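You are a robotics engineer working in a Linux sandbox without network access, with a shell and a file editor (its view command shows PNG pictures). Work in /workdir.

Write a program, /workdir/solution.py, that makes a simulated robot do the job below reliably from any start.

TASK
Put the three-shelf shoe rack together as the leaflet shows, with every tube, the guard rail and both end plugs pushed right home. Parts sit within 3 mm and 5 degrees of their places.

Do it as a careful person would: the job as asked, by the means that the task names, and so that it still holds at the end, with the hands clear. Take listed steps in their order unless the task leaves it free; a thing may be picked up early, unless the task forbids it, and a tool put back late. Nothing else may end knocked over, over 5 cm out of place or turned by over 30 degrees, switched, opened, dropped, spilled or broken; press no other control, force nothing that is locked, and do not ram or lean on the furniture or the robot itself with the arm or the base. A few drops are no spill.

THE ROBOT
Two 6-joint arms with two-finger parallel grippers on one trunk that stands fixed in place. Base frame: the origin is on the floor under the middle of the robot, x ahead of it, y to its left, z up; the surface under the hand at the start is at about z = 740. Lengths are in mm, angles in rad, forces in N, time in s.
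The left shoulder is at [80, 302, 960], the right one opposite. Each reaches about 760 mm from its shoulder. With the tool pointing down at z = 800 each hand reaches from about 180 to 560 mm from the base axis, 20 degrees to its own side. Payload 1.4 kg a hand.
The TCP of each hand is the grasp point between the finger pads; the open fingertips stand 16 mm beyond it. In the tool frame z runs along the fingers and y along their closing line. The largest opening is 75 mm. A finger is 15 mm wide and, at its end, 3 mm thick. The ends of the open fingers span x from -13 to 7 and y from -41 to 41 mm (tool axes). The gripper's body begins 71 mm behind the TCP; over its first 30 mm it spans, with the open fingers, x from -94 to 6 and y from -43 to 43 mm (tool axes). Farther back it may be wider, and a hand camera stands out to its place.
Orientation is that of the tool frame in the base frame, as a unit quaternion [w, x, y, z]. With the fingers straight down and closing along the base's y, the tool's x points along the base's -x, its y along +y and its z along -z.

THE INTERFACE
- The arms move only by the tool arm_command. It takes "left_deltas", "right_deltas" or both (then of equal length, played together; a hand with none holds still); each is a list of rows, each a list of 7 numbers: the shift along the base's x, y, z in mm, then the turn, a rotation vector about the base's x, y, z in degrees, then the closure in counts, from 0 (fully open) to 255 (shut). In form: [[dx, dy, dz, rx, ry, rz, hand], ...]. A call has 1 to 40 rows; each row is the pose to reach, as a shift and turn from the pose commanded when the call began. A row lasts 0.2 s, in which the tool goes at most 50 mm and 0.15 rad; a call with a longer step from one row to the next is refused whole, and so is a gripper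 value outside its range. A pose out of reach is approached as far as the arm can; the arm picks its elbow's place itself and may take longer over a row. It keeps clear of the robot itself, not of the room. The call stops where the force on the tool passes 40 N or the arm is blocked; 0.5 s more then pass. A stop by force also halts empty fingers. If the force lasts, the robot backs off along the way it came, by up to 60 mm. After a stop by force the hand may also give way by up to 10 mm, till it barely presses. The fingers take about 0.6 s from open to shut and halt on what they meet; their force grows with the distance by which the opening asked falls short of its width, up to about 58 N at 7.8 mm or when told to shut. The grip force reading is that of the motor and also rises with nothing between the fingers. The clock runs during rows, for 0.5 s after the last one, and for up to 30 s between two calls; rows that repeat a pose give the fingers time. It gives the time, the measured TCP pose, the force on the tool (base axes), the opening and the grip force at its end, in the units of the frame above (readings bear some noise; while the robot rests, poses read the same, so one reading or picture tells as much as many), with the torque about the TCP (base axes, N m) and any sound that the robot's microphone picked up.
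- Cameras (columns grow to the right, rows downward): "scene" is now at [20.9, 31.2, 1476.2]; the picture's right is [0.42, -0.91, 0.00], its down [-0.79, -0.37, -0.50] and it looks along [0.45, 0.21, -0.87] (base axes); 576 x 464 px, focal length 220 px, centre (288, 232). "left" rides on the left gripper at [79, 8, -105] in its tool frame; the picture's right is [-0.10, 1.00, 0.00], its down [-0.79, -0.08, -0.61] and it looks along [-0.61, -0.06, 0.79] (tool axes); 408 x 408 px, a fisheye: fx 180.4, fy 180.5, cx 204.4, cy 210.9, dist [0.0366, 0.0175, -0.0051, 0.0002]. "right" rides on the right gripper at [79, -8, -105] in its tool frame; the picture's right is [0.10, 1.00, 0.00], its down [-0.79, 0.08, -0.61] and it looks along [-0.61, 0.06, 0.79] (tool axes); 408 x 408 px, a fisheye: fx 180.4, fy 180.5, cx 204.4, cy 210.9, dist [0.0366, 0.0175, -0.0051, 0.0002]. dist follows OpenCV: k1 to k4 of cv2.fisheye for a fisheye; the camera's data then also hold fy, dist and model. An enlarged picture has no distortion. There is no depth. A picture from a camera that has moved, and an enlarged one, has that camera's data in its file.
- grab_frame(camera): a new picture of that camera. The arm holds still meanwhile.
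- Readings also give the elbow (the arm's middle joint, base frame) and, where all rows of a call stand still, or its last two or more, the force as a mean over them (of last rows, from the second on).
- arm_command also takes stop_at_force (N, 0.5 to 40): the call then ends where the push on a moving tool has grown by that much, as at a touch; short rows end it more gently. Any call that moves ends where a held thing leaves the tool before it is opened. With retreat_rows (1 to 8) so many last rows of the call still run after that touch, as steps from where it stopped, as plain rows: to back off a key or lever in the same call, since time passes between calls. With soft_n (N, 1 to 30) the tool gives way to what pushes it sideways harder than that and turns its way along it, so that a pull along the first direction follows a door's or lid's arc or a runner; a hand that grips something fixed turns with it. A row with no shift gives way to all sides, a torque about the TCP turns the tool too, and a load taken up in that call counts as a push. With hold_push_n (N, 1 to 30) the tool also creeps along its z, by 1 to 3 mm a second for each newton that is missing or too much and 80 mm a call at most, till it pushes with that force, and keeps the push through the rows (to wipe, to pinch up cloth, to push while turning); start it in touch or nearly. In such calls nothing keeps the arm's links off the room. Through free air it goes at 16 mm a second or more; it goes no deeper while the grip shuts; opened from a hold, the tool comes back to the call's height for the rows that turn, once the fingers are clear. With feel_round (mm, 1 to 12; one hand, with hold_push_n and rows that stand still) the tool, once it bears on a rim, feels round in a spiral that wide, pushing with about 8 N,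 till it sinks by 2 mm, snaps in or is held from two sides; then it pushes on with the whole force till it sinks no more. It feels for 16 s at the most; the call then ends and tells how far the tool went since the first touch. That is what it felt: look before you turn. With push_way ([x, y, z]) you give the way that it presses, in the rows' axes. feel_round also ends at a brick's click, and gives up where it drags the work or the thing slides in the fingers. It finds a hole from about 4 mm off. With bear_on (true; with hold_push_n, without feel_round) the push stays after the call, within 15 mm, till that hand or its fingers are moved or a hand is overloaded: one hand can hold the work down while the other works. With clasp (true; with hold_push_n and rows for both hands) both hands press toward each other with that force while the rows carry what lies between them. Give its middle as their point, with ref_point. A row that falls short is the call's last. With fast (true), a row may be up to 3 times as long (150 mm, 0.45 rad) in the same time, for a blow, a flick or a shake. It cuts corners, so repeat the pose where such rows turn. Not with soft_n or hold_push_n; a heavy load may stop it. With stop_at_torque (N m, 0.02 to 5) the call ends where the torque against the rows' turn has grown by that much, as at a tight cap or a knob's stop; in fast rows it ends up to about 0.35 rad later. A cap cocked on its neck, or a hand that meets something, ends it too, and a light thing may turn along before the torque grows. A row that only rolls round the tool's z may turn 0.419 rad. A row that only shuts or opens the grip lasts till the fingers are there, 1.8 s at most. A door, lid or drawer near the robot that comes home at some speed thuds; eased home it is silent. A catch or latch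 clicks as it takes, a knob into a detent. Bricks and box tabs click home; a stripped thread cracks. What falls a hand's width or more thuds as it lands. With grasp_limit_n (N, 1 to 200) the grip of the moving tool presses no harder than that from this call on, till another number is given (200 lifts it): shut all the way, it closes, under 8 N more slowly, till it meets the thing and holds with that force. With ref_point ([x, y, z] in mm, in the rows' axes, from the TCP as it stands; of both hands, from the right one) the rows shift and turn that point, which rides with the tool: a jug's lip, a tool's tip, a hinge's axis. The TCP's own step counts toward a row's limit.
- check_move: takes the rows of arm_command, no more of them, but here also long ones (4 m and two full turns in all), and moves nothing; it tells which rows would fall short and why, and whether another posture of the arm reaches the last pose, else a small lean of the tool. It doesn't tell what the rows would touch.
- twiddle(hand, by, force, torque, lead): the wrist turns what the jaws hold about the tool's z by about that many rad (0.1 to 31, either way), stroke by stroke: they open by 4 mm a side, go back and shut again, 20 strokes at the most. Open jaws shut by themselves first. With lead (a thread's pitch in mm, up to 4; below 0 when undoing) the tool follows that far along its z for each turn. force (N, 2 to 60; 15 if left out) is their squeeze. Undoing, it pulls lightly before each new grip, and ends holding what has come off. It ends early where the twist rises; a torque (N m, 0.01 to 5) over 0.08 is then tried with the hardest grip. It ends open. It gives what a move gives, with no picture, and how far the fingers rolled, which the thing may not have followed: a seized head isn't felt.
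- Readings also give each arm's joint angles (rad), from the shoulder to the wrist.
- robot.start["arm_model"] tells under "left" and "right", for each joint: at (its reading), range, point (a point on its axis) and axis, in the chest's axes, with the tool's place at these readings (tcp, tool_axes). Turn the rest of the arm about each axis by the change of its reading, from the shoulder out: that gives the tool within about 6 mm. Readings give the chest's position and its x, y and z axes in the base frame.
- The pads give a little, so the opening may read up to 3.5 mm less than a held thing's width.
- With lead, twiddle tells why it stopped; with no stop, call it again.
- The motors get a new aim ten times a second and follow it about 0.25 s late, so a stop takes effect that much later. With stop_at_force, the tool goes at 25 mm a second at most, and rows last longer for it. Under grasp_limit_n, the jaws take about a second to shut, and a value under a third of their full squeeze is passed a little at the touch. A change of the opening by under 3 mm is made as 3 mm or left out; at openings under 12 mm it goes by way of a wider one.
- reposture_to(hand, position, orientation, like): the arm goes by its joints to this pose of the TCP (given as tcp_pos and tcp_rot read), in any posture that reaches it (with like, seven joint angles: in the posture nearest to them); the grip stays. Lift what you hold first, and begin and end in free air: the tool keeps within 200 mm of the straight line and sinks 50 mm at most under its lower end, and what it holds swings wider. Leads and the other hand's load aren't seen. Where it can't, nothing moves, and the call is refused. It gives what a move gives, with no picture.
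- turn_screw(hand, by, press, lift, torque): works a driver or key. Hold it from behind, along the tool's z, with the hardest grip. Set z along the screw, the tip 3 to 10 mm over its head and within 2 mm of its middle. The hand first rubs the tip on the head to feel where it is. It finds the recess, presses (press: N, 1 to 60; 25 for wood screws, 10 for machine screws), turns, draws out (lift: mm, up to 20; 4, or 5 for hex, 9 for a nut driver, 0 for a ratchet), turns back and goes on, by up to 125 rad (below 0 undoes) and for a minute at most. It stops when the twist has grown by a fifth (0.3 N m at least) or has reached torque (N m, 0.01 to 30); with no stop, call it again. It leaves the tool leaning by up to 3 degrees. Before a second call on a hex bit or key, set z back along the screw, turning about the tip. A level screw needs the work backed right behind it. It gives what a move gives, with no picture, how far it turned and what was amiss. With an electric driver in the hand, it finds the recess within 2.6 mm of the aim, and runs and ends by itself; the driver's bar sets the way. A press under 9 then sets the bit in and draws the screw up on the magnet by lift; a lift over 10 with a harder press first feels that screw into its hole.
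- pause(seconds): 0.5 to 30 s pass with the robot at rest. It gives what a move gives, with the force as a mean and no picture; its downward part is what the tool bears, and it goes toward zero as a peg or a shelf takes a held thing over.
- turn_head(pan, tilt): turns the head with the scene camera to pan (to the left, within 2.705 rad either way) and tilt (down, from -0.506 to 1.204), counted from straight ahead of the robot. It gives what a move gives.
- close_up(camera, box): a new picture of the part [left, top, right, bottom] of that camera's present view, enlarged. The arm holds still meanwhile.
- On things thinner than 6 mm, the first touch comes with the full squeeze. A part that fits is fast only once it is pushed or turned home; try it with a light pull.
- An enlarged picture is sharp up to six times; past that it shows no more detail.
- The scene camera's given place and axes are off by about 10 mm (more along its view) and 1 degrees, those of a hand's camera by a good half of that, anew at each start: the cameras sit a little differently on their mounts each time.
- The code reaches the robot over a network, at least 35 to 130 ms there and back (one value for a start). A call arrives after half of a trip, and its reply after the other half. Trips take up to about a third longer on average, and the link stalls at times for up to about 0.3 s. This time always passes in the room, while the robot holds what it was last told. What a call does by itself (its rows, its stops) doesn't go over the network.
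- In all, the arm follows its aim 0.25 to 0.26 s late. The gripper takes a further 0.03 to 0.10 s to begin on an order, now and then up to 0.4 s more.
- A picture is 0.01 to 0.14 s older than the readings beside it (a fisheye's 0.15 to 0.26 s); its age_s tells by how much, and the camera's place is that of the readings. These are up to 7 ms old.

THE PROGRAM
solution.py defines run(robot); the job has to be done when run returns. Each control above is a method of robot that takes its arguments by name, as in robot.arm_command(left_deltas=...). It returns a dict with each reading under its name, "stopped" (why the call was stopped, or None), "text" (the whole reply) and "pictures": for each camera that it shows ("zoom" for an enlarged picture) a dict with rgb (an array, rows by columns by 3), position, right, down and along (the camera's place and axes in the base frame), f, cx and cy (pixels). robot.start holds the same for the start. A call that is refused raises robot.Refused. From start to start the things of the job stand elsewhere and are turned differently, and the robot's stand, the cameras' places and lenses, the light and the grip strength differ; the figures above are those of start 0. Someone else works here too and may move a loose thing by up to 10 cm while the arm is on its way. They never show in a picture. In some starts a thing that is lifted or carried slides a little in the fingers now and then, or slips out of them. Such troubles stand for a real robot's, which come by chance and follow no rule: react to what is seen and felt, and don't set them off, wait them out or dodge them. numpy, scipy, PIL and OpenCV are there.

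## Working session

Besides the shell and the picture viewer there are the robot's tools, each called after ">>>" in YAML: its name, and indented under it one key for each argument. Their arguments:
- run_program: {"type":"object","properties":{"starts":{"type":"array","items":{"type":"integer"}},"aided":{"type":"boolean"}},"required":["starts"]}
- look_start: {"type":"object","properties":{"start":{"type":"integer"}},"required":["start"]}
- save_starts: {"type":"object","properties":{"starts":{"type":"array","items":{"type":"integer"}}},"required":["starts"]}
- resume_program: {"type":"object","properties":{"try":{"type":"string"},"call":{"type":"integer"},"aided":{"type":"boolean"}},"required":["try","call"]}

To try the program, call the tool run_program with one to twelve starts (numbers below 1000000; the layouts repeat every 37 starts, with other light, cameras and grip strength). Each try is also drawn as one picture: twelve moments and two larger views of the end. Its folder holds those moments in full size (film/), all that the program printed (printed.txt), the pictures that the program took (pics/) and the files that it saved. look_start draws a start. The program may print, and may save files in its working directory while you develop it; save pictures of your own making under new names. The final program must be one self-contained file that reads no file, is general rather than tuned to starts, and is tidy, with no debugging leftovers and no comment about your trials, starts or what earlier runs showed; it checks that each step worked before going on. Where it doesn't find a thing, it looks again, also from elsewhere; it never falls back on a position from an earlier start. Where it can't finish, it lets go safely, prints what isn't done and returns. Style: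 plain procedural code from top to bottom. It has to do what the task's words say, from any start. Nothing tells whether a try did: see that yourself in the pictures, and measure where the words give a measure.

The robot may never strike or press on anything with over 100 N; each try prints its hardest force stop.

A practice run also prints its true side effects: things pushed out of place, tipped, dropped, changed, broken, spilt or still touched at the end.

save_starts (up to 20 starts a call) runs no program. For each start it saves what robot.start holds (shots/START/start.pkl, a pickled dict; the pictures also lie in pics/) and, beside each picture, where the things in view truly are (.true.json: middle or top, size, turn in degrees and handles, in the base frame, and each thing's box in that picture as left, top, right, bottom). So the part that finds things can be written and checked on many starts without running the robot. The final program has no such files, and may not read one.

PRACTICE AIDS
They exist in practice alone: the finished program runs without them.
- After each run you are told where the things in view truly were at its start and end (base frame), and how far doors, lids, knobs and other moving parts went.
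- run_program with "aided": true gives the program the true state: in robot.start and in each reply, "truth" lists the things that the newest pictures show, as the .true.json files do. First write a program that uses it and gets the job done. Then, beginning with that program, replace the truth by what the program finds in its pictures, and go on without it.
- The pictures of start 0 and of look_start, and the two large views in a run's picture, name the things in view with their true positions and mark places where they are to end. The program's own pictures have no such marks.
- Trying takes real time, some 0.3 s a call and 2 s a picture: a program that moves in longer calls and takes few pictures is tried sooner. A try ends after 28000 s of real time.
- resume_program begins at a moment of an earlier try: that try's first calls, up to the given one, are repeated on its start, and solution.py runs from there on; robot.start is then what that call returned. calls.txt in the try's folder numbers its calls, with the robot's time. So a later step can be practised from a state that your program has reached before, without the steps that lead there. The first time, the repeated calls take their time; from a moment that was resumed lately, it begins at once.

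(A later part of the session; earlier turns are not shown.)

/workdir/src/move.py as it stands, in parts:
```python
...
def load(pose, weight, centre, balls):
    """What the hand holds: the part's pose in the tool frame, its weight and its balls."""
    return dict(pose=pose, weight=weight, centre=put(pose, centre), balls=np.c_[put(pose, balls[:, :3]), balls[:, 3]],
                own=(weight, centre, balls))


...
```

```bash
cd /workdir; cat src/parts.py src/dev.py e23.py e24.py tr.sh
```

```text
# ---------------------------------------------------------------- rods
# Tubes, sleeves, the rail and the plugs are seen by their outlines. An outline
# mark is (picture, point of the part, pixel where it shows, normal of the edge in
# mm per pixel). A belief is a part's pose and its covariance, in the part's axes.

def edge_strength(colours, along):
    """Colour gradients of a sampled strip, across (columns) and along it, after smoothing along it."""
    smooth = cv2.GaussianBlur(np.sqrt(colours + 8), (0, 0), sigmaX=0.7, sigmaY=along)
    return np.gradient(smooth, axis=1), np.gradient(smooth, axis=0)


def rod_sides(picture, T, A, B, radius, reach, tilt=None, slack=0.05):
    """Marks on both sides of a rod whose axis runs from A to B in the frame T (camera-from-part), and a score."""
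    A, B, eye_at = np.array(A, float), np.array(B, float), inv(T)[:3, 3]
    side = unit(np.cross(B - A, A - eye_at))
    spacing = max(0.6 * np.linalg.norm((A + B) / 2 - eye_at) / picture['f'], reach / 70)
    k, w = int(reach / spacing), radius / spacing
    m = int((reach if tilt is None else tilt) / spacing) + 1
    n = k + m + int(w) + 4
    colours, inside = sample(picture, put(T, np.linspace(A, B, 96)[:, None] + np.arange(-n, n + 1)[:, None] * spacing * side))
    rows = np.flatnonzero(inside[:, n])
    if len(rows) < 30:
        return [], 0.0
    across, along = (np.linalg.norm(g, axis=2)[rows] for g in edge_strength(colours, 0.8))
    along *= spacing / (np.linalg.norm(B - A) / 95)
    strength = (np.log1p(across / 0.05) * across ** 2 / (across ** 2 + 6 * along ** 2 + 1e-6) * inside[rows]).astype(np.float32)
    size = strength.shape[::-1]
    profile = np.array([cv2.warpAffine(strength, np.float32([[1, 2 * s / size[1], -s], [0, 1, 0]]), size,
                                       flags=cv2.INTER_LINEAR | cv2.WARP_INVERSE_MAP).mean(0) for s in range(-m - 2, m + 3)])
    ridge = (profile - cv2.GaussianBlur(profile, (0, 0), sigmaX=4, sigmaY=0.1) * 0.5).clip(0)
    loose = max(1, int(round(slack * w)))
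    best = cv2.dilate(ridge, np.ones((3, 2 * loose + 1), np.uint8))
    columns = np.arange(n - k, n + k + 1)
    pair = np.sqrt(best[2:-2, columns - int(round(w))] * best[2:-2, columns + int(round(w))])
    j, i = np.unravel_index(pair.argmax(), pair.shape)
    ends = A + (B - A) * rows[[0, -1], None] / 95
    marks = []
    for sign in (-1, 1):
        column = columns[i] + sign * int(round(w))
        u = peak(np.pad(profile[j:j + 5, column - loose - 1:column + loose + 2], 1, 'edge') - 1e-3 * np.pad(np.zeros((5, 2 * loose + 3)), 1, constant_values=1))[0]
        offset, slope = u[0] + column - loose - 2 - n, u[1] + j - m - 3
        seen = pixels(picture, put(T, ends + np.outer(offset + slope * np.array([-1, 1]), side) * spacing))
        normal = unit((seen[1] - seen[0])[::-1] * [1, -1])
        size = (pixels(picture, put(T, ends + side)) - pixels(picture, put(T, ends))) @ normal
        marks += [(picture, end + sign * radius * side, pixel, normal / s) for end, pixel, s in zip(ends, seen, size)]
    return marks, pair[j, i]


def rod_end(picture, T, end, outward, radius, reach, plain):
    """Mark on the outline of a rod's flat end, and a score. A plain rod ends at the first clear edge."""
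    end, outward, eye_at = np.array(end, float), unit(outward), inv(T)[:3, 3]
    view = unit(end - eye_at)
    side = unit(np.cross(outward, view))
    bulge = np.cross(outward, side) * np.copysign(1, view @ outward)
    spacing = 0.6 * np.linalg.norm(end - eye_at) / picture['f'] / np.linalg.norm(np.cross(outward, view))
    angles = np.arcsin(np.linspace(-0.75, 0.75, 15))
    arc = end + radius * (np.outer(np.sin(angles), side) + np.outer(np.cos(angles), bulge))
    k = int(reach / spacing) + 1
    colours, inside = sample(picture, put(T, arc[:, None] + np.arange(-k, k + 1)[:, None] * spacing * outward))
    profile = (np.log1p(np.linalg.norm(edge_strength(colours, 0.5)[0], axis=2) / 0.05) * inside).mean(0)
    if plain:
        clear = (profile[:-1] > 1.35) & (np.diff(profile) < 0)
        profile[clear.argmax() + 2:] *= 1 - clear.any()
    u, score = peak(np.outer([0.5, 1, 0.5], profile))
    seen = pixels(picture, put(T, arc[7] + np.outer([u[0] - k, u[0] - k + 1], outward) * spacing))
    return [(picture, arc[7], seen[0], unit(seen[1] - seen[0]) * put(T, end)[2] / picture['f'] * abs(put(T, view + eye_at)[2]))], score


def take_marks(belief, marks, tolerance=0.3):
    """Work marks into a belief, unless they are at odds with it."""
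    T, prior = belief['T'], belief['cov']
    x, information, left = fit(lambda x: np.array([(pixels(picture, put(picture['from'] @ T @ nudge(x), point)) - seen) @ normal
                                                   for picture, point, seen, normal in marks]), prior, tolerance)
    surprise = x @ np.linalg.solve(prior, x) + left @ left / tolerance ** 2
    DEV['marks'].append((DEV['n'], [(m[0].get('n'), m[2]) for m in marks]))  # DEV
    DEV['last'] = f'{surprise:.0f}'  # DEV
    if surprise > 20:
        return False
    belief.update(T=T @ nudge(x), cov=np.linalg.inv(information + np.linalg.inv(prior)))
    return True


def point_doubt(belief, point):
    """Covariance of a point of the part, in the part's axes."""
    J = np.c_[np.eye(3), np.cross(np.eye(3), point).T]
    return J @ belief['cov'] @ J.T


def unhidden(picture, points, skip):
    """Which points of the table frame are hidden neither by things nor by the left arm."""
    towards = inv(picture['from'])[:3, 3] - points
    length = np.minimum(np.linalg.norm(towards, axis=1, keepdims=True) - 25, 400)
    along = points[:, None] + (towards / np.linalg.norm(towards, axis=1, keepdims=True) * length)[:, None] * np.linspace(0.04, 1, 60)[:, None]
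    free = distances(along.reshape(-1, 3))[[name not in skip and name != 'board' for name in S['boxes']]].min(0, initial=99) > 1
    if picture['eye'] != 'left':
        centres, radii = balls('left', S['left']['q'], S['left']['gap'], None)
        free &= (np.linalg.norm(along.reshape(-1, 1, 3) - centres, axis=2) > radii).all(1)
    return free.reshape(len(points), -1).all(1)


def see_sides(belief, picture, A, B, radius, skip=(), least=0.7):
    points = np.linspace(A, B, 16)
    points = points[unhidden(picture, put(belief['T'], points), skip)] if picture else points[:0]
    if len(points) < 5:
        return False
    T, A, B = picture['from'] @ belief['T'], points[0], points[-1]
    side = unit(np.cross(B - A, A - inv(T)[:3, 3]))
    reach = 1.5 + 3 * np.sqrt(max(side @ point_doubt(belief, p) @ side for p in (A, B)))
    lever = np.cross((B - A) / 2, side)
    marks, score = rod_sides(picture, T, A, B, radius, reach, 0.7 + 3 * np.sqrt(lever @ belief['cov'][3:, 3:] @ lever))
    DEV['last'] = '-'  # DEV
    used = score > least and take_marks(belief, marks)
    DEV['sees'].append(f"{picture['eye']} sides {score:.1f} s{DEV['last']}{'' if used else ' NO'}")  # DEV
    return used


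def see_end(belief, picture, end, outward, radius, skip=(), plain=False):
    if not picture or not unhidden(picture, put(belief['T'], [end + 5 * np.asarray(outward)]), skip)[0]:
        return False
    T = picture['from'] @ belief['T']
    view = unit(end - inv(T)[:3, 3])
    normal = (outward - view * (view @ outward)) / (1 - (view @ outward) ** 2)
    marks, score = rod_end(picture, T, end, outward, radius, 1.5 + 3 * np.sqrt(normal @ point_doubt(belief, end) @ normal), plain)
    DEV['last'] = '-'  # DEV
    used = score > 1.0 and take_marks(belief, marks)
    DEV['sees'].append(f"{picture['eye']} end {score:.1f} s{DEV['last']}{'' if used else ' NO'}")  # DEV
    return used


def see_mouth(belief, picture, centre, kind, skip=()):
    """Work a round opening that faces up the part's z into a belief."""
    if not picture or not unhidden(picture, put(belief['T'], [centre + 3 * UP]), skip)[0]:
        return False
    radius, wall, outer, least = kind
    T = picture['from'] @ belief['T']
    view = unit(centre - inv(T)[:3, 3])
    onto = (np.eye(3) - np.outer(view, UP) / view[2])[:2]
    reach = 2 + 3 * np.sqrt(np.linalg.eigvalsh(onto @ point_doubt(belief, centre) @ onto.T).max())
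    seen, score = find_ring(picture, T, centre, min(reach, 40), radius, wall, outer)
    marks = [(picture, np.array(centre, float), pixels(picture, put(T, seen)), normal * put(T, seen)[2] / picture['f']) for normal in np.eye(2)]
    DEV['last'] = '-'  # DEV
    used = score > least and take_marks(belief, marks)
    DEV['sees'].append(f"{picture['eye']} mouth {score:.2f} s{DEV['last']}{'' if used else ' NO'}")  # DEV
    return used


def carried(cov, X):
    """A pose covariance in the axes of one frame, as it is in the frame X (given in the first)."""
    R, p = inv(X)[:3, :3], inv(X)[:3, 3]
    A = np.block([[R, np.cross(p, R.T).T], [np.zeros((3, 3)), R]])
    return A @ cov @ A.T


def held_belief(hand, mm, degrees):
    """Belief about the held part, which may have shifted and turned in the fingers by so much (tool axes)."""
    return dict(T=held_at(hand), cov=carried(spread(mm, degrees), S[hand]['held']['pose']))


def add_arm_doubt(belief, hand):
    """Widen a belief that rests on a hand's camera by how well that camera's place is known."""
    H = camera_slopes(hand)
    belief['cov'] = belief['cov'] + carried(3 * H @ S[hand]['cov'] @ H.T, eye(hand) @ belief['T'])


def sight_mouth(hand, picture, point, kind):
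    """Let the arm learn from an opening whose place is known."""
    seen, score = find_ring(picture, picture['from'], point, 7, *kind[:3]) if picture else (point, 0)
    DEV['sees'].append(f"sight {score:.2f} {seen - point}")  # DEV
    if score > kind[3]:
        learn_point(hand, picture, point, seen)
    return score > kind[3]


def openings(picture, z, radius, wall, outer, least):
    """Dark round openings that lie level at height z, as (place, score), best first."""
    height, width = picture['rgb'].shape[:2]
    plane = picture['from'] @ shift(z=z)
    corners = on_plane(picture, plane, np.array([[0, 0], [width, 0], [0, height], [width, height]], float))
    centre, reach = (corners.min(0) + corners.max(0)) / 2, min(np.ptp(corners, axis=0).max() / 2, 300)
    scores = ring_scores(picture, plane, centre, reach, radius, wall, 0.8, outer)
    best = np.argwhere((scores == cv2.dilate(scores, np.ones((11, 11), np.uint8))) & (scores > least))
    found = [(centre + [*(u[::-1] - len(scores) // 2) * 0.8, z], scores[tuple(u)]) for u in best]
    return sorted(found, key=lambda f: -f[1])


def blueness(picture, P):
    """Share of some points of the table frame that show the blue of the cloth."""
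    colours, inside = sample(picture, put(picture['from'], np.reshape(P, (1, -1, 3))))
    return np.mean(inside & (colours[..., 2] + 4 > 1.45 * (colours[..., 0] + 4)))


def distinct(found, apart):
    """The best of every cluster of (place, score, ...), best first."""
    kept = []
    for one in sorted(found, key=lambda f: -f[1]):
        if all(np.linalg.norm(one[0] - other[0]) > apart for other in kept):
            kept.append(one)
    return kept


# ---------------------------------------------------------------- the loose parts
# A tube's frame lies at its top. A panel's lies in the middle of its upper edge
# and the rail's in the middle of its bar, with x along them. All have z up.

BOARD_Z = 751.0
TUBE_LENGTH, TUBE_RADIUS = 165.0, 5.0
PANEL_HEIGHT, SLEEVE_RADIUS = 122.0, 8.0
RAIL_HEIGHT = 75.5
PLUG_TOP, PLUG_RADIUS, PLUG_HEAD, PLUG_LENGTH = 778.0, 8.0, 13.0, 25.0
# Round openings: radius and width of the rim, weight of its outer edge, least score.
SOCKET_MOUTH, TUBE_MOUTH, SLEEVE_MOUTH = (6.8, 1.9, 0.25, 0.6), (5.4, 2.4, 0, 0.7), (7.0, 2.2, 0.15, 0.5)


def tube_score(picture, top, opening):
    """How well a dark opening, a shaft below it and that shaft's plain colour make a standing tube."""
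    T = picture['from'] @ shift(*top)
    neck = rod_sides(picture, T, [0, 0, -8], [0, 0, -30], TUBE_RADIUS, 1.5, 0.6)[1]
    shaft = rod_sides(picture, T, [0, 0, -8], [0, 0, -135], TUBE_RADIUS, 4, 3.5)[1]
    colours = sample(picture, put(T, np.linspace([0, 0, -10], [0, 0, -130], 60)[None]))[0]
    busy = np.linalg.norm(np.diff(np.sqrt(colours[0] + 8), axis=0), axis=1).mean()
    return opening + 0.25 * min(neck, shaft, 1.4) - 0.5 * busy - blueness(picture, top + grid(-2, 2, -2, 2, 2))


def find_tubes(pictures, count):
    found = [(top, tube_score(picture, top, score)) for picture in pictures
             for top, score in openings(picture, BOARD_Z + TUBE_LENGTH, *TUBE_MOUTH)[:30]]
    found = distinct(found, 25)
    note('tubes', np.array([f[1] for f in found[:count + 2]]))  # DEV
    return [shift(*top) for top, score in found[:count] if score > 1.03]


def find_panels(pictures, count):
    mouths = distinct([(p, score, picture) for picture in pictures
                       for p, score in openings(picture, BOARD_Z + PANEL_HEIGHT, *SLEEVE_MOUTH)
                       if blueness(picture, p + grid(-4, 4, -4, 4, 2)) > 0.8], 12)
    found = []
    for (near, _, _), (far, _, _) in itertools.permutations(mouths[:14], 2):
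        if abs(np.linalg.norm(far - near) - 2 * HALF_WIDTH) < 7 and far[1] > near[1]:
            edge = np.linspace(near, far, 60)[4:-4]
            score = max(blueness(p, edge) * rod_sides(p, p['from'], edge[0], edge[-1], 1.5, 1.5, 1.0)[1] for p in pictures)
            found.append(((near + far) / 2, score, np.arctan2(*(far - near)[1::-1])))
    note('panels', np.array([f[1] for f in distinct(found, 10)[:count + 2]]))  # DEV
    return [flat(*middle, yaw) for middle, score, yaw in distinct(found, 10)[:count] if score > 1.0]


def find_bar(pictures, x_range, y):
    """Rough pose of the rail's bar where it passes y; its place along itself is not found here."""
    found = []
    for picture in pictures:
        for x in np.arange(*x_range, 20):
            T = flat(x, y, BOARD_Z + RAIL_HEIGHT + 2, np.pi / 2)
            marks, score = rod_sides(picture, picture['from'] @ T, [-150, 0, 0], [150, 0, 0], TUBE_RADIUS, 12, 12)
            if marks and marks[1][1][0] - marks[0][1][0] > 150:
                belief = dict(T=T, cov=spread([0.01, 20, 0.01], [0.01, 0.01, 5]))
                take_marks(belief, marks)
                T = belief['T']
                found.append((score * (1 - blueness(picture, put(T, grid(-100, 100, -3, 3, 3)))) ** 2, T))
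    score, T = max(found, key=lambda f: f[0], default=(0, None))
    note('bar', score, twist(T))  # DEV
    return T if score > 1.0 else None


def blackness(picture, centre):
    """How much darker and greyer than the wood round it a plug's head at this place would be."""
    ring = np.array([[np.cos(a), np.sin(a), 0] for a in np.arange(16) * np.pi / 8])
    colours = np.log(sample(picture, put(picture['from'], centre + np.array([3 * ring, 6 * ring, 14 * ring])))[0] + 10)
    warmth = 1.5 * colours[..., 0] - colours[..., 2]
    return np.median(warmth[2]) - np.median(warmth[:2])


def find_plugs(pictures, bounds, count):
    x0, x1, y0, y1 = bounds
    found = distinct([(p, score + blackness(picture, p)) for picture in pictures
                      for p, score in openings(picture, PLUG_TOP - 7, 11.0, 4.5, 0, 0.6)[:40] if x0 < p[0] < x1 and y0 < p[1] < y1], 20)
    note('plugs', np.array([[*f[0][:2], f[1]] for f in found[:count + 2]]).ravel())  # DEV
    return [shift(*p + 7 * UP) for p, score in found[:count] if score > 1.5]


def see_plug(belief, picture, skip):
    """Work the outline of a plug's head into a belief."""
    seen = see_sides(belief, picture, -3.5 * UP, (1 - PLUG_HEAD) * UP, PLUG_RADIUS, skip)
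    return see_end(belief, picture, -PLUG_HEAD * UP, -UP, PLUG_RADIUS, skip) and seen

# ---------------------------------------------------------------- DEV
import pickle, time, traceback, copy as _copy
np.set_printoptions(precision=2, suppress=True, linewidth=200)
DEV = dict(n=0, log=[], t=0.0, trace=[], truth={}, sees=[], marks=[], last='')
PLAIN = ('t', '_tcp_pos', '_tcp_rot', '_contact_force', '_torque', '_finger_gap', '_grip_force', '_joint angles', '_elbow', 'chest position', 'chest axes', 'head pan, tilt', 'truth')
def note(*a):
    DEV['trace'].append(f"[{DEV['n']} {DEV['t']:.0f}s] " + ' '.join(f'{v:.2f}' if isinstance(v, (float, np.floating)) else str(v) for v in a))
def record(name, arguments, reply):
    DEV['n'] += 1; DEV['t'] = reply.get('t', DEV['t']); DEV['reply'] = reply
    e = dict(n=DEV['n'], name=name, args={k: v for k, v in arguments.items() if 'deltas' not in k})
    if reply.get('pictures'):
        p = list(reply['pictures'].values())[0]
        e['pic'] = {k: v for k, v in p.items() if k != 'rgb'}; e['pic']['eye'] = arguments.get('camera')
        try: e['C'] = eye(arguments['camera']); e['tool'] = {h: where(h) for h in ('left', 'right')}
        except Exception: pass
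    if reply.get('truth'):
        e['truth'] = reply['truth']; DEV['truth'] = reply['truth']
    if 'left_tcp_pos' in reply:
        e['rows'] = {k: v[-1] for k, v in arguments.items() if 'deltas' in k}; e['cmd0'] = {h: S[h]['command'] for h in ('left', 'right') if h in S}
        e['r'] = {k: v for k, v in reply.items() if k not in ('pictures', 'text', 'truth')}
        ex = [l for l in reply['text'].split('\n') if l.split(':')[0].replace('left', '').replace('right', '') not in PLAIN and 'joints allow' not in l and 'mean force' not in l and 'stops so far' not in l]
        if ex or reply['stopped']: note('  !', name, reply['stopped'], ex)
    DEV['log'].append(e)
def state(tag, h='left'):
    r = DEV['reply']
    note(tag, h, where(h)[:3, 3], 'lag', chain(h, S[h]['q'])[0][:3, 3] - S[h]['command'][:3, 3], 'F', np.array(r.get(h + '_mean force', S[h]['force'])), 'T', r.get(h + '_torque'), 'gap', S[h]['gap'], 'pitch', np.degrees(np.arcsin(-where(h)[2, 2])))
def truth(name, near=None):
    T = DEV['truth']; T = T['things'] if isinstance(T, dict) else T
    T = [t for t in T if name in t['name']]
    if near is not None: T = sorted(T, key=lambda t: np.linalg.norm(np.subtract(t['centre'][:len(near)], near)))[:1]
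    return T
def tr(name, near):
    for t in truth(name, near): note('   TRUE', t['name'], t['centre'], 'yaw', t['yaw'], 'tilt', t['tilt'], t['foot_top_z'])
def dump(tag='state'):
    pickle.dump(({k: v for k, v in S.items() if k != 'robot'}, DEV['n']), open(tag + '.pkl', 'wb'))
def restore(robot, path):
    s, n = pickle.load(open(path, 'rb')); S.update(s); S['robot'] = robot; DEV['n'] = n
    for h in ('left', 'right'): S[h]['lengths'] = arm_lengths(S[h])
    if 'pictures' not in robot.start or 'arm_model' not in robot.start or len(robot.start['pictures']) < 3:
        robot.start['pictures'] = S['lenses']
def finish():
    open('trace.txt', 'w').write('\n'.join(DEV['trace']) + '\n'); pickle.dump(DEV['log'], open('log.pkl', 'wb'))
    try: dump('end')
    except Exception: pass
def run(robot):
    DEV['truth'] = robot.start.get('truth') or {}
    try: main(robot)
    except Exception:
        note(traceback.format_exc()); print(traceback.format_exc()[-600:])
    finally: finish()
def true_frame():
    """table-from-true, from the three shelves"""
    A = np.array([T[:2, 3] for T in S['rack'] + S['loose']]); B = np.array([truth('shelf', a)[0]['centre'][:2] for a in A])
    a, b = (A - A.mean(0)) @ [1, 1j], (B - B.mean(0)) @ [1, 1j]
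    R = turn([0, 0, np.angle((a * b.conj()).sum())])
    S['true'] = rigid(R, np.r_[A.mean(0), 0] - R @ np.r_[B.mean(0), 0])
    note('true frame', twist(S['true']), put(S['true'], np.c_[B, B[:, 0] * 0])[:, :2] - A)
def true_at(name, near):
    near = put(inv(S['true']), np.r_[near, 0][:3])[:len(near)]
    t = (truth(name, near) + [dict(name='none', centre=[0, 0, 0], yaw=0, tilt=0, foot_top_z=0)])[0]
    return put(S['true'], t['centre']), t
def trt(name, near):
    p, t = true_at(name, near); note('   TRUE', t['name'], p, 'yaw', t['yaw'] + np.degrees(yaw_of(S['true'])), 'tilt', t['tilt'], t['foot_top_z'])
def knobs():
    return eval(open('/workdir/tmp/knobs.txt').read())
def told(tag, belief, T, *points):
    points = points or [np.zeros(3)]
    note(tag, '|'.join(DEV['sees']), 'turn', np.degrees(twist(inv(T) @ belief['T'])[3:]), *[f"moved {put(belief['T'], p) - put(T, p)} sd {np.sqrt(np.diag(point_doubt(belief, p))).round(1)}" for p in points])
    DEV['sees'] = []
    if DEV['log']: DEV['log'][-1].setdefault('told', []).append((tag, belief['T'], T))
def check(tag):
    park('left'); whole_view('scene')
    if DEV['truth'] and 'true' in S:
        for T in S['rack']: note('shelf', T[:3, 3] - 19 * UP, np.degrees(yaw_of(T))); trt('shelf', T[:3, 3] - 19 * UP)
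        for level, k in S['posts'][-4:]: note('post', level, k, true_at('tube', socket(level, k) + 64 * UP)[0] - socket(level, k) - 64 * UP)
        for level, end in S['walls'][-2:]: trt('panel', put(S['rack'][level], [end * HALF_LENGTH, 0, 61]))
    dump(tag); note('CHECK', tag, 'at call', DEV['n'])
def main(robot):
    get_ready(robot); true_frame(); dump('ready'); note('CHECK ready', DEV['n'])
    bring_base_near(); check('base')
    place_tubes(0); check('tubes0')
    place_panels(0); check('panels0')
    for _ in range(3):
        try:
            place_shelf(1); break
        except Lost:
            note('LOST'); S['loose'].insert(0, S['last shelf']); map_things(); fingers('left', 28); rise('left', 60, 15)
    check('shelf1')
    place_tubes(1); check('tubes1')
    place_panels(1); check('panels1')
    place_shelf(2); check('shelf2')
def main(robot):
    restore(robot, '/workdir/runs/038_start1/shelf2.pkl')
    place_rail(); check('rail')
    place_plugs(); check('plugs')
#!/bin/bash
# tr.sh run-prefix [grep -v pattern]
for d in /workdir/runs/$1*; do echo == $(basename $d); grep -v "see_shelf\|search\|locate\|stops so far: [0-9]*'\]${2:+\|$2}" $d/trace.txt | sed 's/np.float64//g; s/  */ /g' | cut -c1-${W:-330}; done
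```

```bash
cd /workdir; ls runs | tail -30 | tr '\n' ' '; echo; grep -l "LOST\|left the tool" runs/*/trace.txt; grep -h "LOST\|left the tool" runs/*/trace.txt | cut -c1-250; ls runs/037_start7; cat runs/037_start7/printed.txt | head -20; awk '{print $1}' runs/037_start7/calls.txt | head -3; tail -3 runs/037_start7/calls.txt | cut -c1-200
```

```text
019_start1 020_start1 021_start1 022_start1 022_start7 023_start0 023_start16 023_start3 023_start7 023_start8 024_start7 025_start7 026_start7 027_start7 028_start7 029_start7 030_start7 031_start16 031_start7 031_start8 032_start7 033_start7 034_start7 035_start8 036_start8 037_start1 037_start7 038_start1 039_start1 040_start1 
runs/031_start7/trace.txt
runs/032_start7/trace.txt
[230 310s]   ! arm_command stopped in row 6 (left hand): the held thing left the tool; the commanded pose is now the measured one ['stopped in row 6 (left hand): the held thing left the tool; the commanded pose is now the measured one']
[235 313s]   ! arm_command stopped in row 6 (left hand): the held thing left the tool; the commanded pose is now the measured one ['stopped in row 6 (left hand): the held thing left the tool; the commanded pose is now the measured one']
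base.pkl
calls.txt
end.pkl
film
film.png
log.pkl
panels0.pkl
pics
printed.txt
ready.pkl
shelf1.pkl
solution.py
trace.txt
tubes0.pkl
tubes1.pkl
ne 1744, in place_panels
    if place_panel(level, end):
       ~~~~~~~~~~~^^^^^^^^^^^^
  File "solution.py", line 1729, in place_panel
    travel('left', tool_for('left', shift(z=PANEL_HOVER) @ panel_between(near, far)))
    ~~~~~~^^^^^^^^^^^^^^^^^^^^^^^^^^^^^^^^^^^^^^^^^^^^^^^^^^^^^^^^^^^^^^^^^^^^^^^^^^^
  File "solution.py", line 476, in travel
    swing(hand, route(hand, reach(hand, target)), pace)
                ~~~~~^^^^^^^^^^^^^^^^^^^^^^^^^^^
  File "solution.py", line 470, in route
    raise Failed(f'the {hand} arm finds no free way')
<run_path>.Failed: the left arm finds no free way

1
2
3
381 646.6 s arm_command
382 648.6 s arm_command
383 650.9 s arm_command
```

```bash
cd /workdir; W=230 ./tr.sh 037_start7 "TRUE\|post " | sed -n 1,140p | cut -c1-230
```

```text
== 037_start7
[10 9s] level [-0.13 -0.09 -0.12 -0.08 0.38 -0.14 0.5 -0.02 -0.04 -0.15 -0.01 -0.12]
[17 9s] tubes [1.31 1.3 1.3 1.3 1.3 1.29 1.26 1.25 1.07 0.91]
[17 9s] panels [2.35 2.32 2.28 2.07 0.34 0.33]
[17 9s] bar 1.97 [324.55 330.17 828. -0. 0. 1.57]
[18 20s] missed by right [ 1.28 -1.56 3.76] [ 0.3 -0.04 0.21]
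[44 60s] missed by left [1.57 1.45 5.41] [-0.36 -0.62 0.1 ]
[47 65s] missed by left [ 0.13 -1.24 -3.89] [ 0.05 0.41 -0.44]
[61 86s] left off [-0.1 1.01 0.58 3.15 -1.28 -0.84] mount [2.07 5.62 1.17] [0.21 0.14 0.13] foot [18.45 -7.65 -2.07] [-0.04 -1.29 0.12]
[61 86s] right off [-0.06 0.71 -0.24 2.19 -0.6 -0.25] mount [ 3.33 -0.18 -1.86] [ 0.48 -0.18 -0.21] foot [ 8.78 -12.86 -0.79] [-0.32 -0.67 -0.13]
[61 86s] true frame [ 2.52 -8.83 0. 0. 0. -0. ] [[-0.18 -0.15]
 [ 0.07 -0.1 ]
 [ 0.11 0.26]]
[61 86s] CHECK ready 61
[62 86s] base [648.73 329.37 778. 0. -0. -1.57] [626.92 292.35 778. 0. 0. -1.57] grip [211.4 0. -7. -1.87 1.87 0.59] 0.79
[72 106s] carry left [648.37 118.63 775.56] lag [ -7.22 -3.79 -15.01] F [-0.7 -0.2 -2.6] T [-0.26, -0.02, -0.01] gap 12.00 pitch 54.78
[73 108s] missed by left [ 0.95 -0.83 4.2 ] [-0.29 -0.51 -0.09]
[73 108s] carry left [650.21 81.86 780.7 ] lag [-3.58 -3.58 -4.73] F [-1.8 1.4 -0.2] T [-0.3, -0.04, -0.05] gap 12.00 pitch 54.23
[74 109s] carry left [626.95 81.58 775.89] lag [ -5.85 -2.59 -13.03] F [ 3.4 -1.9 -2.4] T [-0.18, 0.08, -0.07] gap 12.00 pitch 54.64
[80 122s] shelf [627.49 292.91 759. ] -89.75
[80 122s] CHECK base at call 80
[80 122s] plan tube 0 3 (45, 25) 0.83
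[83 128s] there left sides 1.4 s1|left end 2.7 s0 turn [0.58 0.08 0. ] moved [-0.58 0.65 -0.92] sd [1.9 0.3 0.3]
[94 145s] tube sight 0.89 [ 1.42 -1.12 0. ]|left sides 2.0 s2|left end 2.3 s4|scene sides 1.7 s5|scene end 1.9 s1 turn [0.15 1.8 0.01] moved [-5.76 3.99 0.79] sd [0.8 0.4 0.8]
[96 150s] missed by left [2.29 1.73 4.18] [ 0.11 -0.61 0.19]
[100 157s] insert [-0.09 -0.53 -1.4 ] [ -0.33 0.39 -15.02]
[101 159s] deeper [ 2.18 -0.44 -19.67]
[104 163s] plan tube 0 2 (32, 65) 0.88
[107 169s] there left sides 1.8 s0|left end 3.9 s1 turn [-0.55 0.5 0. ] moved [-1.15 0.41 -1.49] sd [1.3 0.9 1.2]
[118 186s] tube sight 0.91 [-0.52 -0.14 0. ]|left sides 2.1 s1|left end 2.6 s0|scene sides 1.5 s0|scene end 2.2 s0 turn [0.58 1.24 0. ] moved [-4.12 0.5 -0.71] sd [0.8 0.3 1.3]
[124 196s] insert [-0.09 -1.28 -0.15] [ 0.43 -0.06 -13.97]
[125 198s] deeper [ -0.12 -0.2 -19.78]
[128 203s] plan tube 0 1 (45, 25) 0.81
[131 208s] there left sides 1.6 s4|left end 2.7 s0 turn [ 0.96 -0.49 0. ] moved [ 0.27 1.3 -0.15] sd [1.9 0.6 0.3]
[142 226s] tube sight 0.88 [-0.26 0.41 0. ]|left sides 1.2 s47 NO|left end 1.1 s1|scene sides 1.7 s21 NO|scene end 1.7 s1 turn [-0.02 0.8 0. ] moved [-2.17 -1.75 -2.11] sd [3.1 1.2 2.3]
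[144 230s] missed by left [-0.49 -1. -5.31] [-0.19 0.15 -0.14]
[145 232s] missed by left [0.19 0.32 4.69] [ 0.11 -0.16 0.01]
[147 236s] insert [-0.44 -0.4 -1.08] [ 0.93 1.05 -14.52]
[148 238s] deeper [ 2.12 0.1 -20.16]
[151 242s] plan tube 0 0 (32, 45) 0.73
[154 247s] there left sides 1.5 s2|left end 3.9 s0 turn [-0.18 0.25 -0. ] moved [-0.07 0.2 -0.71] sd [1.9 0.5 0.7]
[165 264s] tube sight 0.88 [ 0.73 -0.74 0. ]|left sides 1.8 s16|left end 2.8 s1|scene sides 1.5 s11 turn [0.24 1.33 0.01] moved [-0.46 -3.67 -1. ] sd [1.3 0.7 1.8]
[170 274s] insert [-0.35 0.15 -0.45] [ 0.36 -0.74 -12.12]
[171 276s] deeper [ 0.84 -0.7 -19.24]
[176 285s] shelf [627.9 292.73 759. ] -89.56
[176 285s] CHECK tubes0 at call 176
[179 285s] plan panel 3 55.00 -11.00 [-115.65 0.3 -10.75] 0.48
[180 285s] standing scene mouth 0.79 s0|scene mouth 0.63 s1|scene sides 2.1 s2 turn [-0.24 -0.04 0.61] moved [-0.97 -0.33 0.09] sd [0.4 0.4 0.5]
[183 292s] there left sides 1.9 s1|left end 2.6 s0 turn [-0.11 -0.27 0. ] moved [ 1.84 0.12 -0.45] sd [1.5 0.5 0.9]
[193 312s] panel sight 0.96 [1.49 2.12 0. ]|left sides 1.8 s2|left end 3.6 s0|scene sides 1.6 s1|scene end 3.5 s0 turn [-0.38 -0.45 0.01] moved [ 2.02 -0.72 0.19] sd [1.1 0.2 1.3] moved [ 2.01 -0.66 1.99] sd [1.1 4.1 3.1]
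[195 315s] panel above [-0.36 -0.03 -0.17] [ 0.34 0.03 10.22]
[196 317s] panel down 6 [ 0.65 -0.13 -6.11] [0.67 0.29 0.13]
[197 320s] panel down 25 [ 0.75 -2.06 -24.52] [ 0.86 -2.31 -22.82]
[199 323s] panel seated [[ 1.27 -1.23 -0.72]
 [ 1.26 -0.3 0.91]]
[205 333s] plan panel 2 50.00 0.00 [-114.1 0. -13. ] 0.95
[206 333s] standing scene mouth 0.88 s0|scene mouth 0.70 s2|scene sides 2.2 s6 turn [-0.48 -0.06 0.17] moved [-0.41 -0.48 0.18] sd [0.4 0.4 0.5]
[209 339s] there left sides 1.9 s0|left end 2.6 s0 turn [ 0.47 -0.1 0. ] moved [ 0.17 0.03 -0.52] sd [1.6 0.3 0.8]
[215 350s] tight route 16.02 [(34.79538851985944), (21.943963879436257)]
[218 358s] panel sight 0.90 [ 3.38 -2.27 0. ]|left sides 1.8 s5|left end 3.5 s0|scene mouth 0.41 s- NO|scene sides 1.9 s25 NO|scene sides 1.4 s1|scene end 3.8 s1 turn [ 0.03 -0.25 0.2 ] moved [-0.23 0.63 2.25] sd [1. 0.4 0.8] move
[219 360s] panel above [-0.43 -0.23 -0.92] [ 0.1 -0.31 11.42]
[220 362s] panel down 6 [ 0.87 0.31 -6.62] [0.29 0.11 0.12]
[221 365s] panel down 25 [ 0.54 1.19 -25.79] [ 0.06 1.77 -25.33]
[223 368s] panel seated [[2.4 0.93 1.88]
 [2.4 0.37 3.4 ]]
[227 376s] shelf [627.88 292.21 759. ] -89.47
[227 376s] CHECK panels0 at call 227
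[229 376s] shelf grip [-211.4 -20. -7. -1.82 1.82 0.66] 50.00 0.32
[240 394s] held shelf [ 0.74 2.41 -4. -0.15 0.22 -0.06]
[243 406s] held shelf [-1.15 -2.74 2.56 0.09 0.11 0.24]
[243 406s] shelf misses [-4.39 -4.4 -2.71 -2.72 0.9 1.81 0.93 1.84 26.6 26.47 22.76 22.64]
[245 409s] held shelf [-0.47 0.89 -0.55 -0.12 0. 0.06]
[245 409s] shelf misses [-0.2 -0.2 0.58 0.58 -0.92 -0.5 -0.91 -0.49 -0.52 -0.54 -2.83 -2.85]
[247 412s] held shelf [ 0.32 0.07 0.54 0.05 0.03 -0.07]
[247 412s] shelf half [ 0.82 0.82 -1.28 -1.28 -0.22 -1.35 -0.22 -1.36 10.45 10.81 9.27 9.63]
[249 416s] held shelf [ 0.58 0.62 0.92 0.05 -0.07 0.04]
[249 416s] shelf down [-1.17 -1.17 -1.36 -1.36 0.34 0.24 0.34 0.24 0.25 0.38 0.7 0.83]
[252 420s] shelf sits [-0.69 -0.69 -1.03 -1.03 0.25 0.07 0.25 0.06 0.57 -0.33 0.77 -0.12]
[254 425s] shelf [629.32 292.69 759. ] -89.80
[254 425s] shelf [629.32 292.69 926. ] -89.80
[254 425s] CHECK shelf1 at call 254
[254 425s] plan tube 1 3 (45, 10) 0.22
[257 433s] there left sides 2.0 s1|left end 2.6 s0 turn [ 0.87 0.4 -0. ] moved [-0.56 1.24 -1.46] sd [1.6 0.9 0.5]
[271 456s] tube sight -1.00 [-0.75 -0.75 0. ]|left sides 2.1 s1|left end -1.0 s- NO|scene sides 2.2 s1|scene end 3.2 s0 turn [ 0.02 -0.01 0.09] moved [-0.14 2.66 -2.14] sd [1.5 2.1 1.9]
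[274 463s] insert [0.3 0.01 1.77] [ 1.48 -0.14 -7.87]
[275 465s] deeper [ 5.71 -0.38 -17.54]
[278 469s] plan tube 1 2 (32, 50) 1.00
[281 474s] there left sides 1.8 s1|left end 4.0 s0 turn [-0.36 0.38 -0. ] moved [-0.46 0.09 -0.67] sd [1.7 0.7 0.9]
[291 489s] tube sight 0.86 [ 1.01 -0.09 0. ]|left sides 1.7 s0|left end 3.6 s1|scene sides 1.9 s1|scene end 2.9 s1 turn [0.21 1.22 0.03] moved [-3.54 1.87 -0.71] sd [0.9 0.2 1. ]
[297 499s] insert [-0.46 -0.36 0.34] [ 0.14 -0.74 -13.1 ]
[298 501s] deeper [ 1.83 -1.91 -19.52]
[301 506s] plan tube 1 1 (45, 10) 0.18
[304 513s] there left sides 2.2 s1|left end 3.6 s0 turn [ 0.89 0.37 -0. ] moved [-0.01 0.1 -0.45] sd [1.6 1. 0.5]
[314 531s] tube sight 0.85 [1.1 0.18 0. ]|left sides 2.3 s0|left end 2.3 s1|scene sides 1.7 s17|scene end 1.9 s1 turn [-0.49 0.57 0.09] moved [-5.22 -0.01 0.35] sd [0.9 1. 0.8]
[320 542s] insert [ 0.49 -1.2 3.08] [ -0.34 0.65 -10.97]
[321 544s] deeper [ 2.05 2.15 -19.31]
[324 548s] plan tube 1 0 (32, 50) 0.96
[327 554s] there left sides 1.6 s3|left end 3.7 s0 turn [-0.3 0.24 -0. ] moved [-0.35 -0.44 -1.18] sd [1.8 0.7 0.9]
[335 567s] tube sight 0.85 [ 0.6 -2.41 0. ]|left sides 1.6 s2|left end 2.7 s0|scene sides 1.4 s0|scene end 2.5 s0 turn [-0.03 0.85 0.04] moved [-3.64 -2.48 -0.22] sd [0.7 0.3 0.7]
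[338 574s] insert [-0.1 -0.34 -0.32] [ -0.52 -0.55 -14.17]
[339 576s] deeper [ 0.52 0.57 -19.15]
[344 584s] shelf [631.99 293.21 759. ] -89.67
[344 584s] shelf [631.99 293.21 926. ] -89.67
[344 584s] CHECK tubes1 at call 344
[347 584s] plan panel 1 25.00 -15.00 [-117.38 0.88 -11.42] 0.57
[348 584s] standing scene mouth 0.86 s0|scene mouth 0.70 s1|scene sides 1.9 s1 turn [-0.2 0.02 0.26] moved [-0.73 -0.39 -0.11] sd [0.4 0.4 0.5]
[351 591s] there left sides 1.9 s0|left end 3.1 s0 turn [-0.09 -0.24 0. ] moved [ 0.72 -0.05 0.49] sd [1.6 0.6 0.4]
[361 612s] panel sight 1.00 [1.53 2.25 0. ]|left sides 1.2 s34 NO|left end 3.4 s0|scene sides 2.0 s1|scene end 3.4 s0 turn [-0.1 -0.4 0. ] moved [ 1.67 -0.39 0.84] sd [2.4 0.3 1.7] moved [ 1.66 -0.36 2.43] sd [2.4 4.1 4.2]
[364 617s] panel above [-0.26 -0.3 0.55] [ 0.78 0.94 11.69]
[365 619s] panel down 6 [-1.1 -1.79 -4.73] [ 0.14 -3.18 2.74]
[366 622s] panel down 25 [ -0.86 -1.26 -25.93] [ 0.5 -1.64 -26.1 ]
[368 625s] panel seated [[ 1.11 -1.03 0.23]
 [ 1.11 -2.12 0.92]]
[374 634s] plan panel 0 20.00 -11.00 [-116.64 0.49 -12.06] 0.67
[375 634s] standing scene mouth 0.79 s0|scene mouth 0.70 s1|scene sides 1.9 s4 turn [-0.49 0.02 -0.01] moved [-0.31 -0.7 -0.11] sd [0.4 0.4 0.5]
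[378 642s] there left sides 1.9 s3|left end 3.2 s0 turn [ 0.61 -0.62 0. ] moved [0.22 0.2 0.27] sd [1.7 0.5 0.3]
[383 651s] Traceback (most recent call last):
 File "solution.py", line 1906, in run
 try: main(robot)
 ~~~~^^^^^^^
 File "solution.py", line 1949, in main
 place_panels(1); check('panels1')
 ~~~~~~~~~~~~^^^
 File "solution.py", line 1744, in place_panels
 if place_panel(level, end):
 ~~~~~~~~~~~^^^^^^^^^^^^
 File "solution.py", line 1729, in place_panel
 travel('left', tool_for('left', shift(z=PANEL_HOVER) @ panel_between(near, far)))
 ~~~~~~^^^^^^^^^^^^^^^^^^^^^^^^^^^^^^^^^^^^^^^^^^^^^^^^^^^^^^^^^^^^^^^^^^^^^^^^^^^
 File "solution.py", line 476, in travel
 swing(hand, route(hand, reach(hand, target)), pace)
 ~~~~~^^^^^^^^^^^^^^^^^^^^^^^^^^^
 File "solution.py", line 470, in route
 raise Failed(f'the {hand} arm finds no free way')
<run_path>.Failed: the left arm finds no free way
```

```bash
cd /workdir; cp -r src src_bak_040; python3 - <<'E'
import pickle,numpy as np
L=pickle.load(open('runs/040_start1/log.pkl','rb'))
t=[e for e in L if 'truth' in e][-1]['truth']
t=t['things'] if isinstance(t,dict) else t
for x in t: print({k:v for k,v in x.items() if k!='box'})
E
ls runs/040_start1/pics | tail -3; cat o2.py | head -60
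```

```text
{'name': 'printed rack shelf', 'centre': [571.0, 290.0, 759.0], 'size': [440.0, 244.0, 38.0], 'yaw': -91.0, 'tilt': 0, 'foot_top_z': [740.0, 778.0]}
{'name': 'printed rack shelf', 'centre': [571.0, 290.0, 926.0], 'size': [440.0, 244.0, 38.0], 'yaw': -91.0, 'tilt': 0, 'foot_top_z': [907.0, 945.0]}
{'name': 'printed rack shelf', 'centre': [570.0, 290.0, 1093.0], 'size': [440.0, 244.0, 38.0], 'yaw': -91.0, 'tilt': 0, 'foot_top_z': [1074.0, 1112.0]}
{'name': 'upright rack tube', 'centre': [680.0, 76.0, 1009.0], 'size': [10.0, 10.0, 165.0], 'yaw': -113.0, 'tilt': 0, 'foot_top_z': [927.0, 1092.0]}
{'name': 'upright rack tube', 'centre': [461.0, 503.0, 842.0], 'size': [10.0, 10.0, 165.0], 'yaw': 2.0, 'tilt': 0, 'foot_top_z': [760.0, 925.0]}
{'name': 'upright rack tube', 'centre': [688.0, 499.0, 1009.0], 'size': [10.0, 10.0, 165.0], 'yaw': -53.0, 'tilt': 0, 'foot_top_z': [927.0, 1092.0]}
{'name': 'upright rack tube', 'centre': [461.0, 503.0, 1009.0], 'size': [10.0, 10.0, 165.0], 'yaw': -65.0, 'tilt': 0, 'foot_top_z': [927.0, 1092.0]}
{'name': 'stiff rack panel', 'centre': [575.0, 501.0, 839.0], 'size': [244.0, 16.0, 122.0], 'yaw': 179.0, 'tilt': 0, 'foot_top_z': [778.0, 900.0]}
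{'name': 'stiff rack panel', 'centre': [574.0, 501.0, 1006.0], 'size': [244.0, 16.0, 122.0], 'yaw': 179.0, 'tilt': 0, 'foot_top_z': [945.0, 1067.0]}
{'name': 'stiff rack panel', 'centre': [566.0, 78.0, 1006.0], 'size': [244.0, 16.0, 122.0], 'yaw': 179.0, 'tilt': 0, 'foot_top_z': [945.0, 1067.0]}
{'name': 'stiff rack panel', 'centre': [566.0, 78.0, 839.0], 'size': [244.0, 16.0, 122.0], 'yaw': 179.0, 'tilt': 0, 'foot_top_z': [778.0, 900.0]}
{'name': 'rack end plug', 'centre': [452.0, 80.0, 1110.0], 'size': [16.0, 16.0, 25.0], 'yaw': -79.0, 'tilt': 0, 'foot_top_z': [1098.0, 1123.0]}
{'name': 'rack end plug', 'centre': [460.0, 503.0, 1110.0], 'size': [16.0, 16.0, 25.0], 'yaw': -33.0, 'tilt': 0, 'foot_top_z': [1098.0, 1123.0]}
{'name': 'bent guard rail', 'centre': [684.0, 288.0, 1134.0], 'size': [436.0, 10.0, 82.0], 'yaw': -91.0, 'tilt': 0, 'foot_top_z': [1094.0, 1175.0]}
{'name': 'small red t-shirt', 'centre': [471.0, -315.0, 776.0], 'corners': [[420.0, -416.0, 748.0], [588.0, -268.0, 752.0], [506.0, -216.0, 746.0], [371.0, -386.0, 748.0]], 'top_z': 855.0, 'own_corners': [[475.0, -394.0, 745.0], [467.0, -322.0, 745.0], [569.0, -266.0, 745.0], [394.0, -370.0, 745.0]], 'lies_open': 0.2, 'neck': [494.0, -231.0, 749.0]}
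{'name': 'washing basket', 'centre': [480.0, -318.0, 785.0], 'size': [300.0, 220.0, 90.0], 'yaw': 0.0, 'tilt': 0, 'foot_top_z': [740.0, 830.0]}
604_zoom.png
606_scene.json
606_scene.png
# offline access to the program's functions
import sys,os,pickle
src=''.join(open(f'/workdir/src/{p}.py').read() for p in ['core','move','see','shelves','parts','steps'] if os.path.exists(f'/workdir/src/{p}.py'))
exec(src.replace('def run(robot)','def job(robot)')); exec(open('/workdir/src/dev.py').read())
from PIL import Image
def load_state(p):
    S.update(pickle.load(open('/workdir/runs/'+p,'rb'))[0])
    for h in ('left','right'): S[h]['lengths']=arm_lengths(S[h])
def tile(ims,cols,out='/workdir/tmp/a.png'):
    h=max(i.shape[0] for i in ims);w=max(i.shape[1] for i in ims)
    M=np.zeros((h*((len(ims)+cols-1)//cols),w*cols,3),np.uint8)
    for k,i in enumerate(ims):
        if i.ndim==2: i=np.dstack([i]*3)
        M[k//cols*h:k//cols*h+i.shape[0],k%cols*w:k%cols*w+i.shape[1]]=np.clip(i,0,255)
    Image.fromarray(M).save(out)
import json,glob
def pics(run):
    """pictures of a run, in order, with call number n, C (camera-from-table), tool poses"""
    log=pickle.load(open(f'/workdir/runs/{run}/log.pkl','rb'))
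    es=[e for e in log if 'pic' in e]
    fs=sorted(glob.glob(f'/workdir/runs/{run}/pics/*.png'),key=lambda f:int(os.path.basename(f).split('_')[0]))
    fs=[f for f in fs if not os.path.basename(f).startswith('000')]
    fs=fs[len(fs)-len(es):]
    out=[]
    for e,f in zip(es,fs):
        p=dict(e['pic']);p['rgb']=np.array(Image.open(f).convert('RGB'));p['n']=e['n'];p['C']=p['from']=e.get('C');p['tool']=e.get('tool');p['file']=f;p['truth']=e.get('truth');out.append(p)
    return out
def load_log(run): return pickle.load(open(f'/workdir/runs/{run}/log.pkl','rb'))
def mark(p,P,im=None,col=(0,255,0),r=2,C=None):
    im=p['rgb'].copy() if im is None else im
    for u in pixels(p,put(p['C'] if C is None else C,np.reshape(P,(-1,3)))):
        if np.abs(u).max()<5000: cv2.circle(im,tuple(int(round(v*16-8)) for v in u),int(r*16),col,1,cv2.LINE_AA,4)
    return im
def outline(p,T,z0,z1,r,im,col=(0,255,0),C=None):
    C=p['C'] if C is None else C
    X=C@T;e=inv(X)[:3,3];side=unit(np.cross([0,0,1],e))
    for s in (-1,1): mark(p,put(T,np.linspace([0,0,z0],[0,0,z1],14)+s*r*side),im,col,0.5,C)
    a=np.linspace(0,6.28,16)
    for z in (z0,z1): mark(p,put(T,np.c_[r*np.cos(a),r*np.sin(a),a*0+z]),im,col,0.5,C)
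    return im
```

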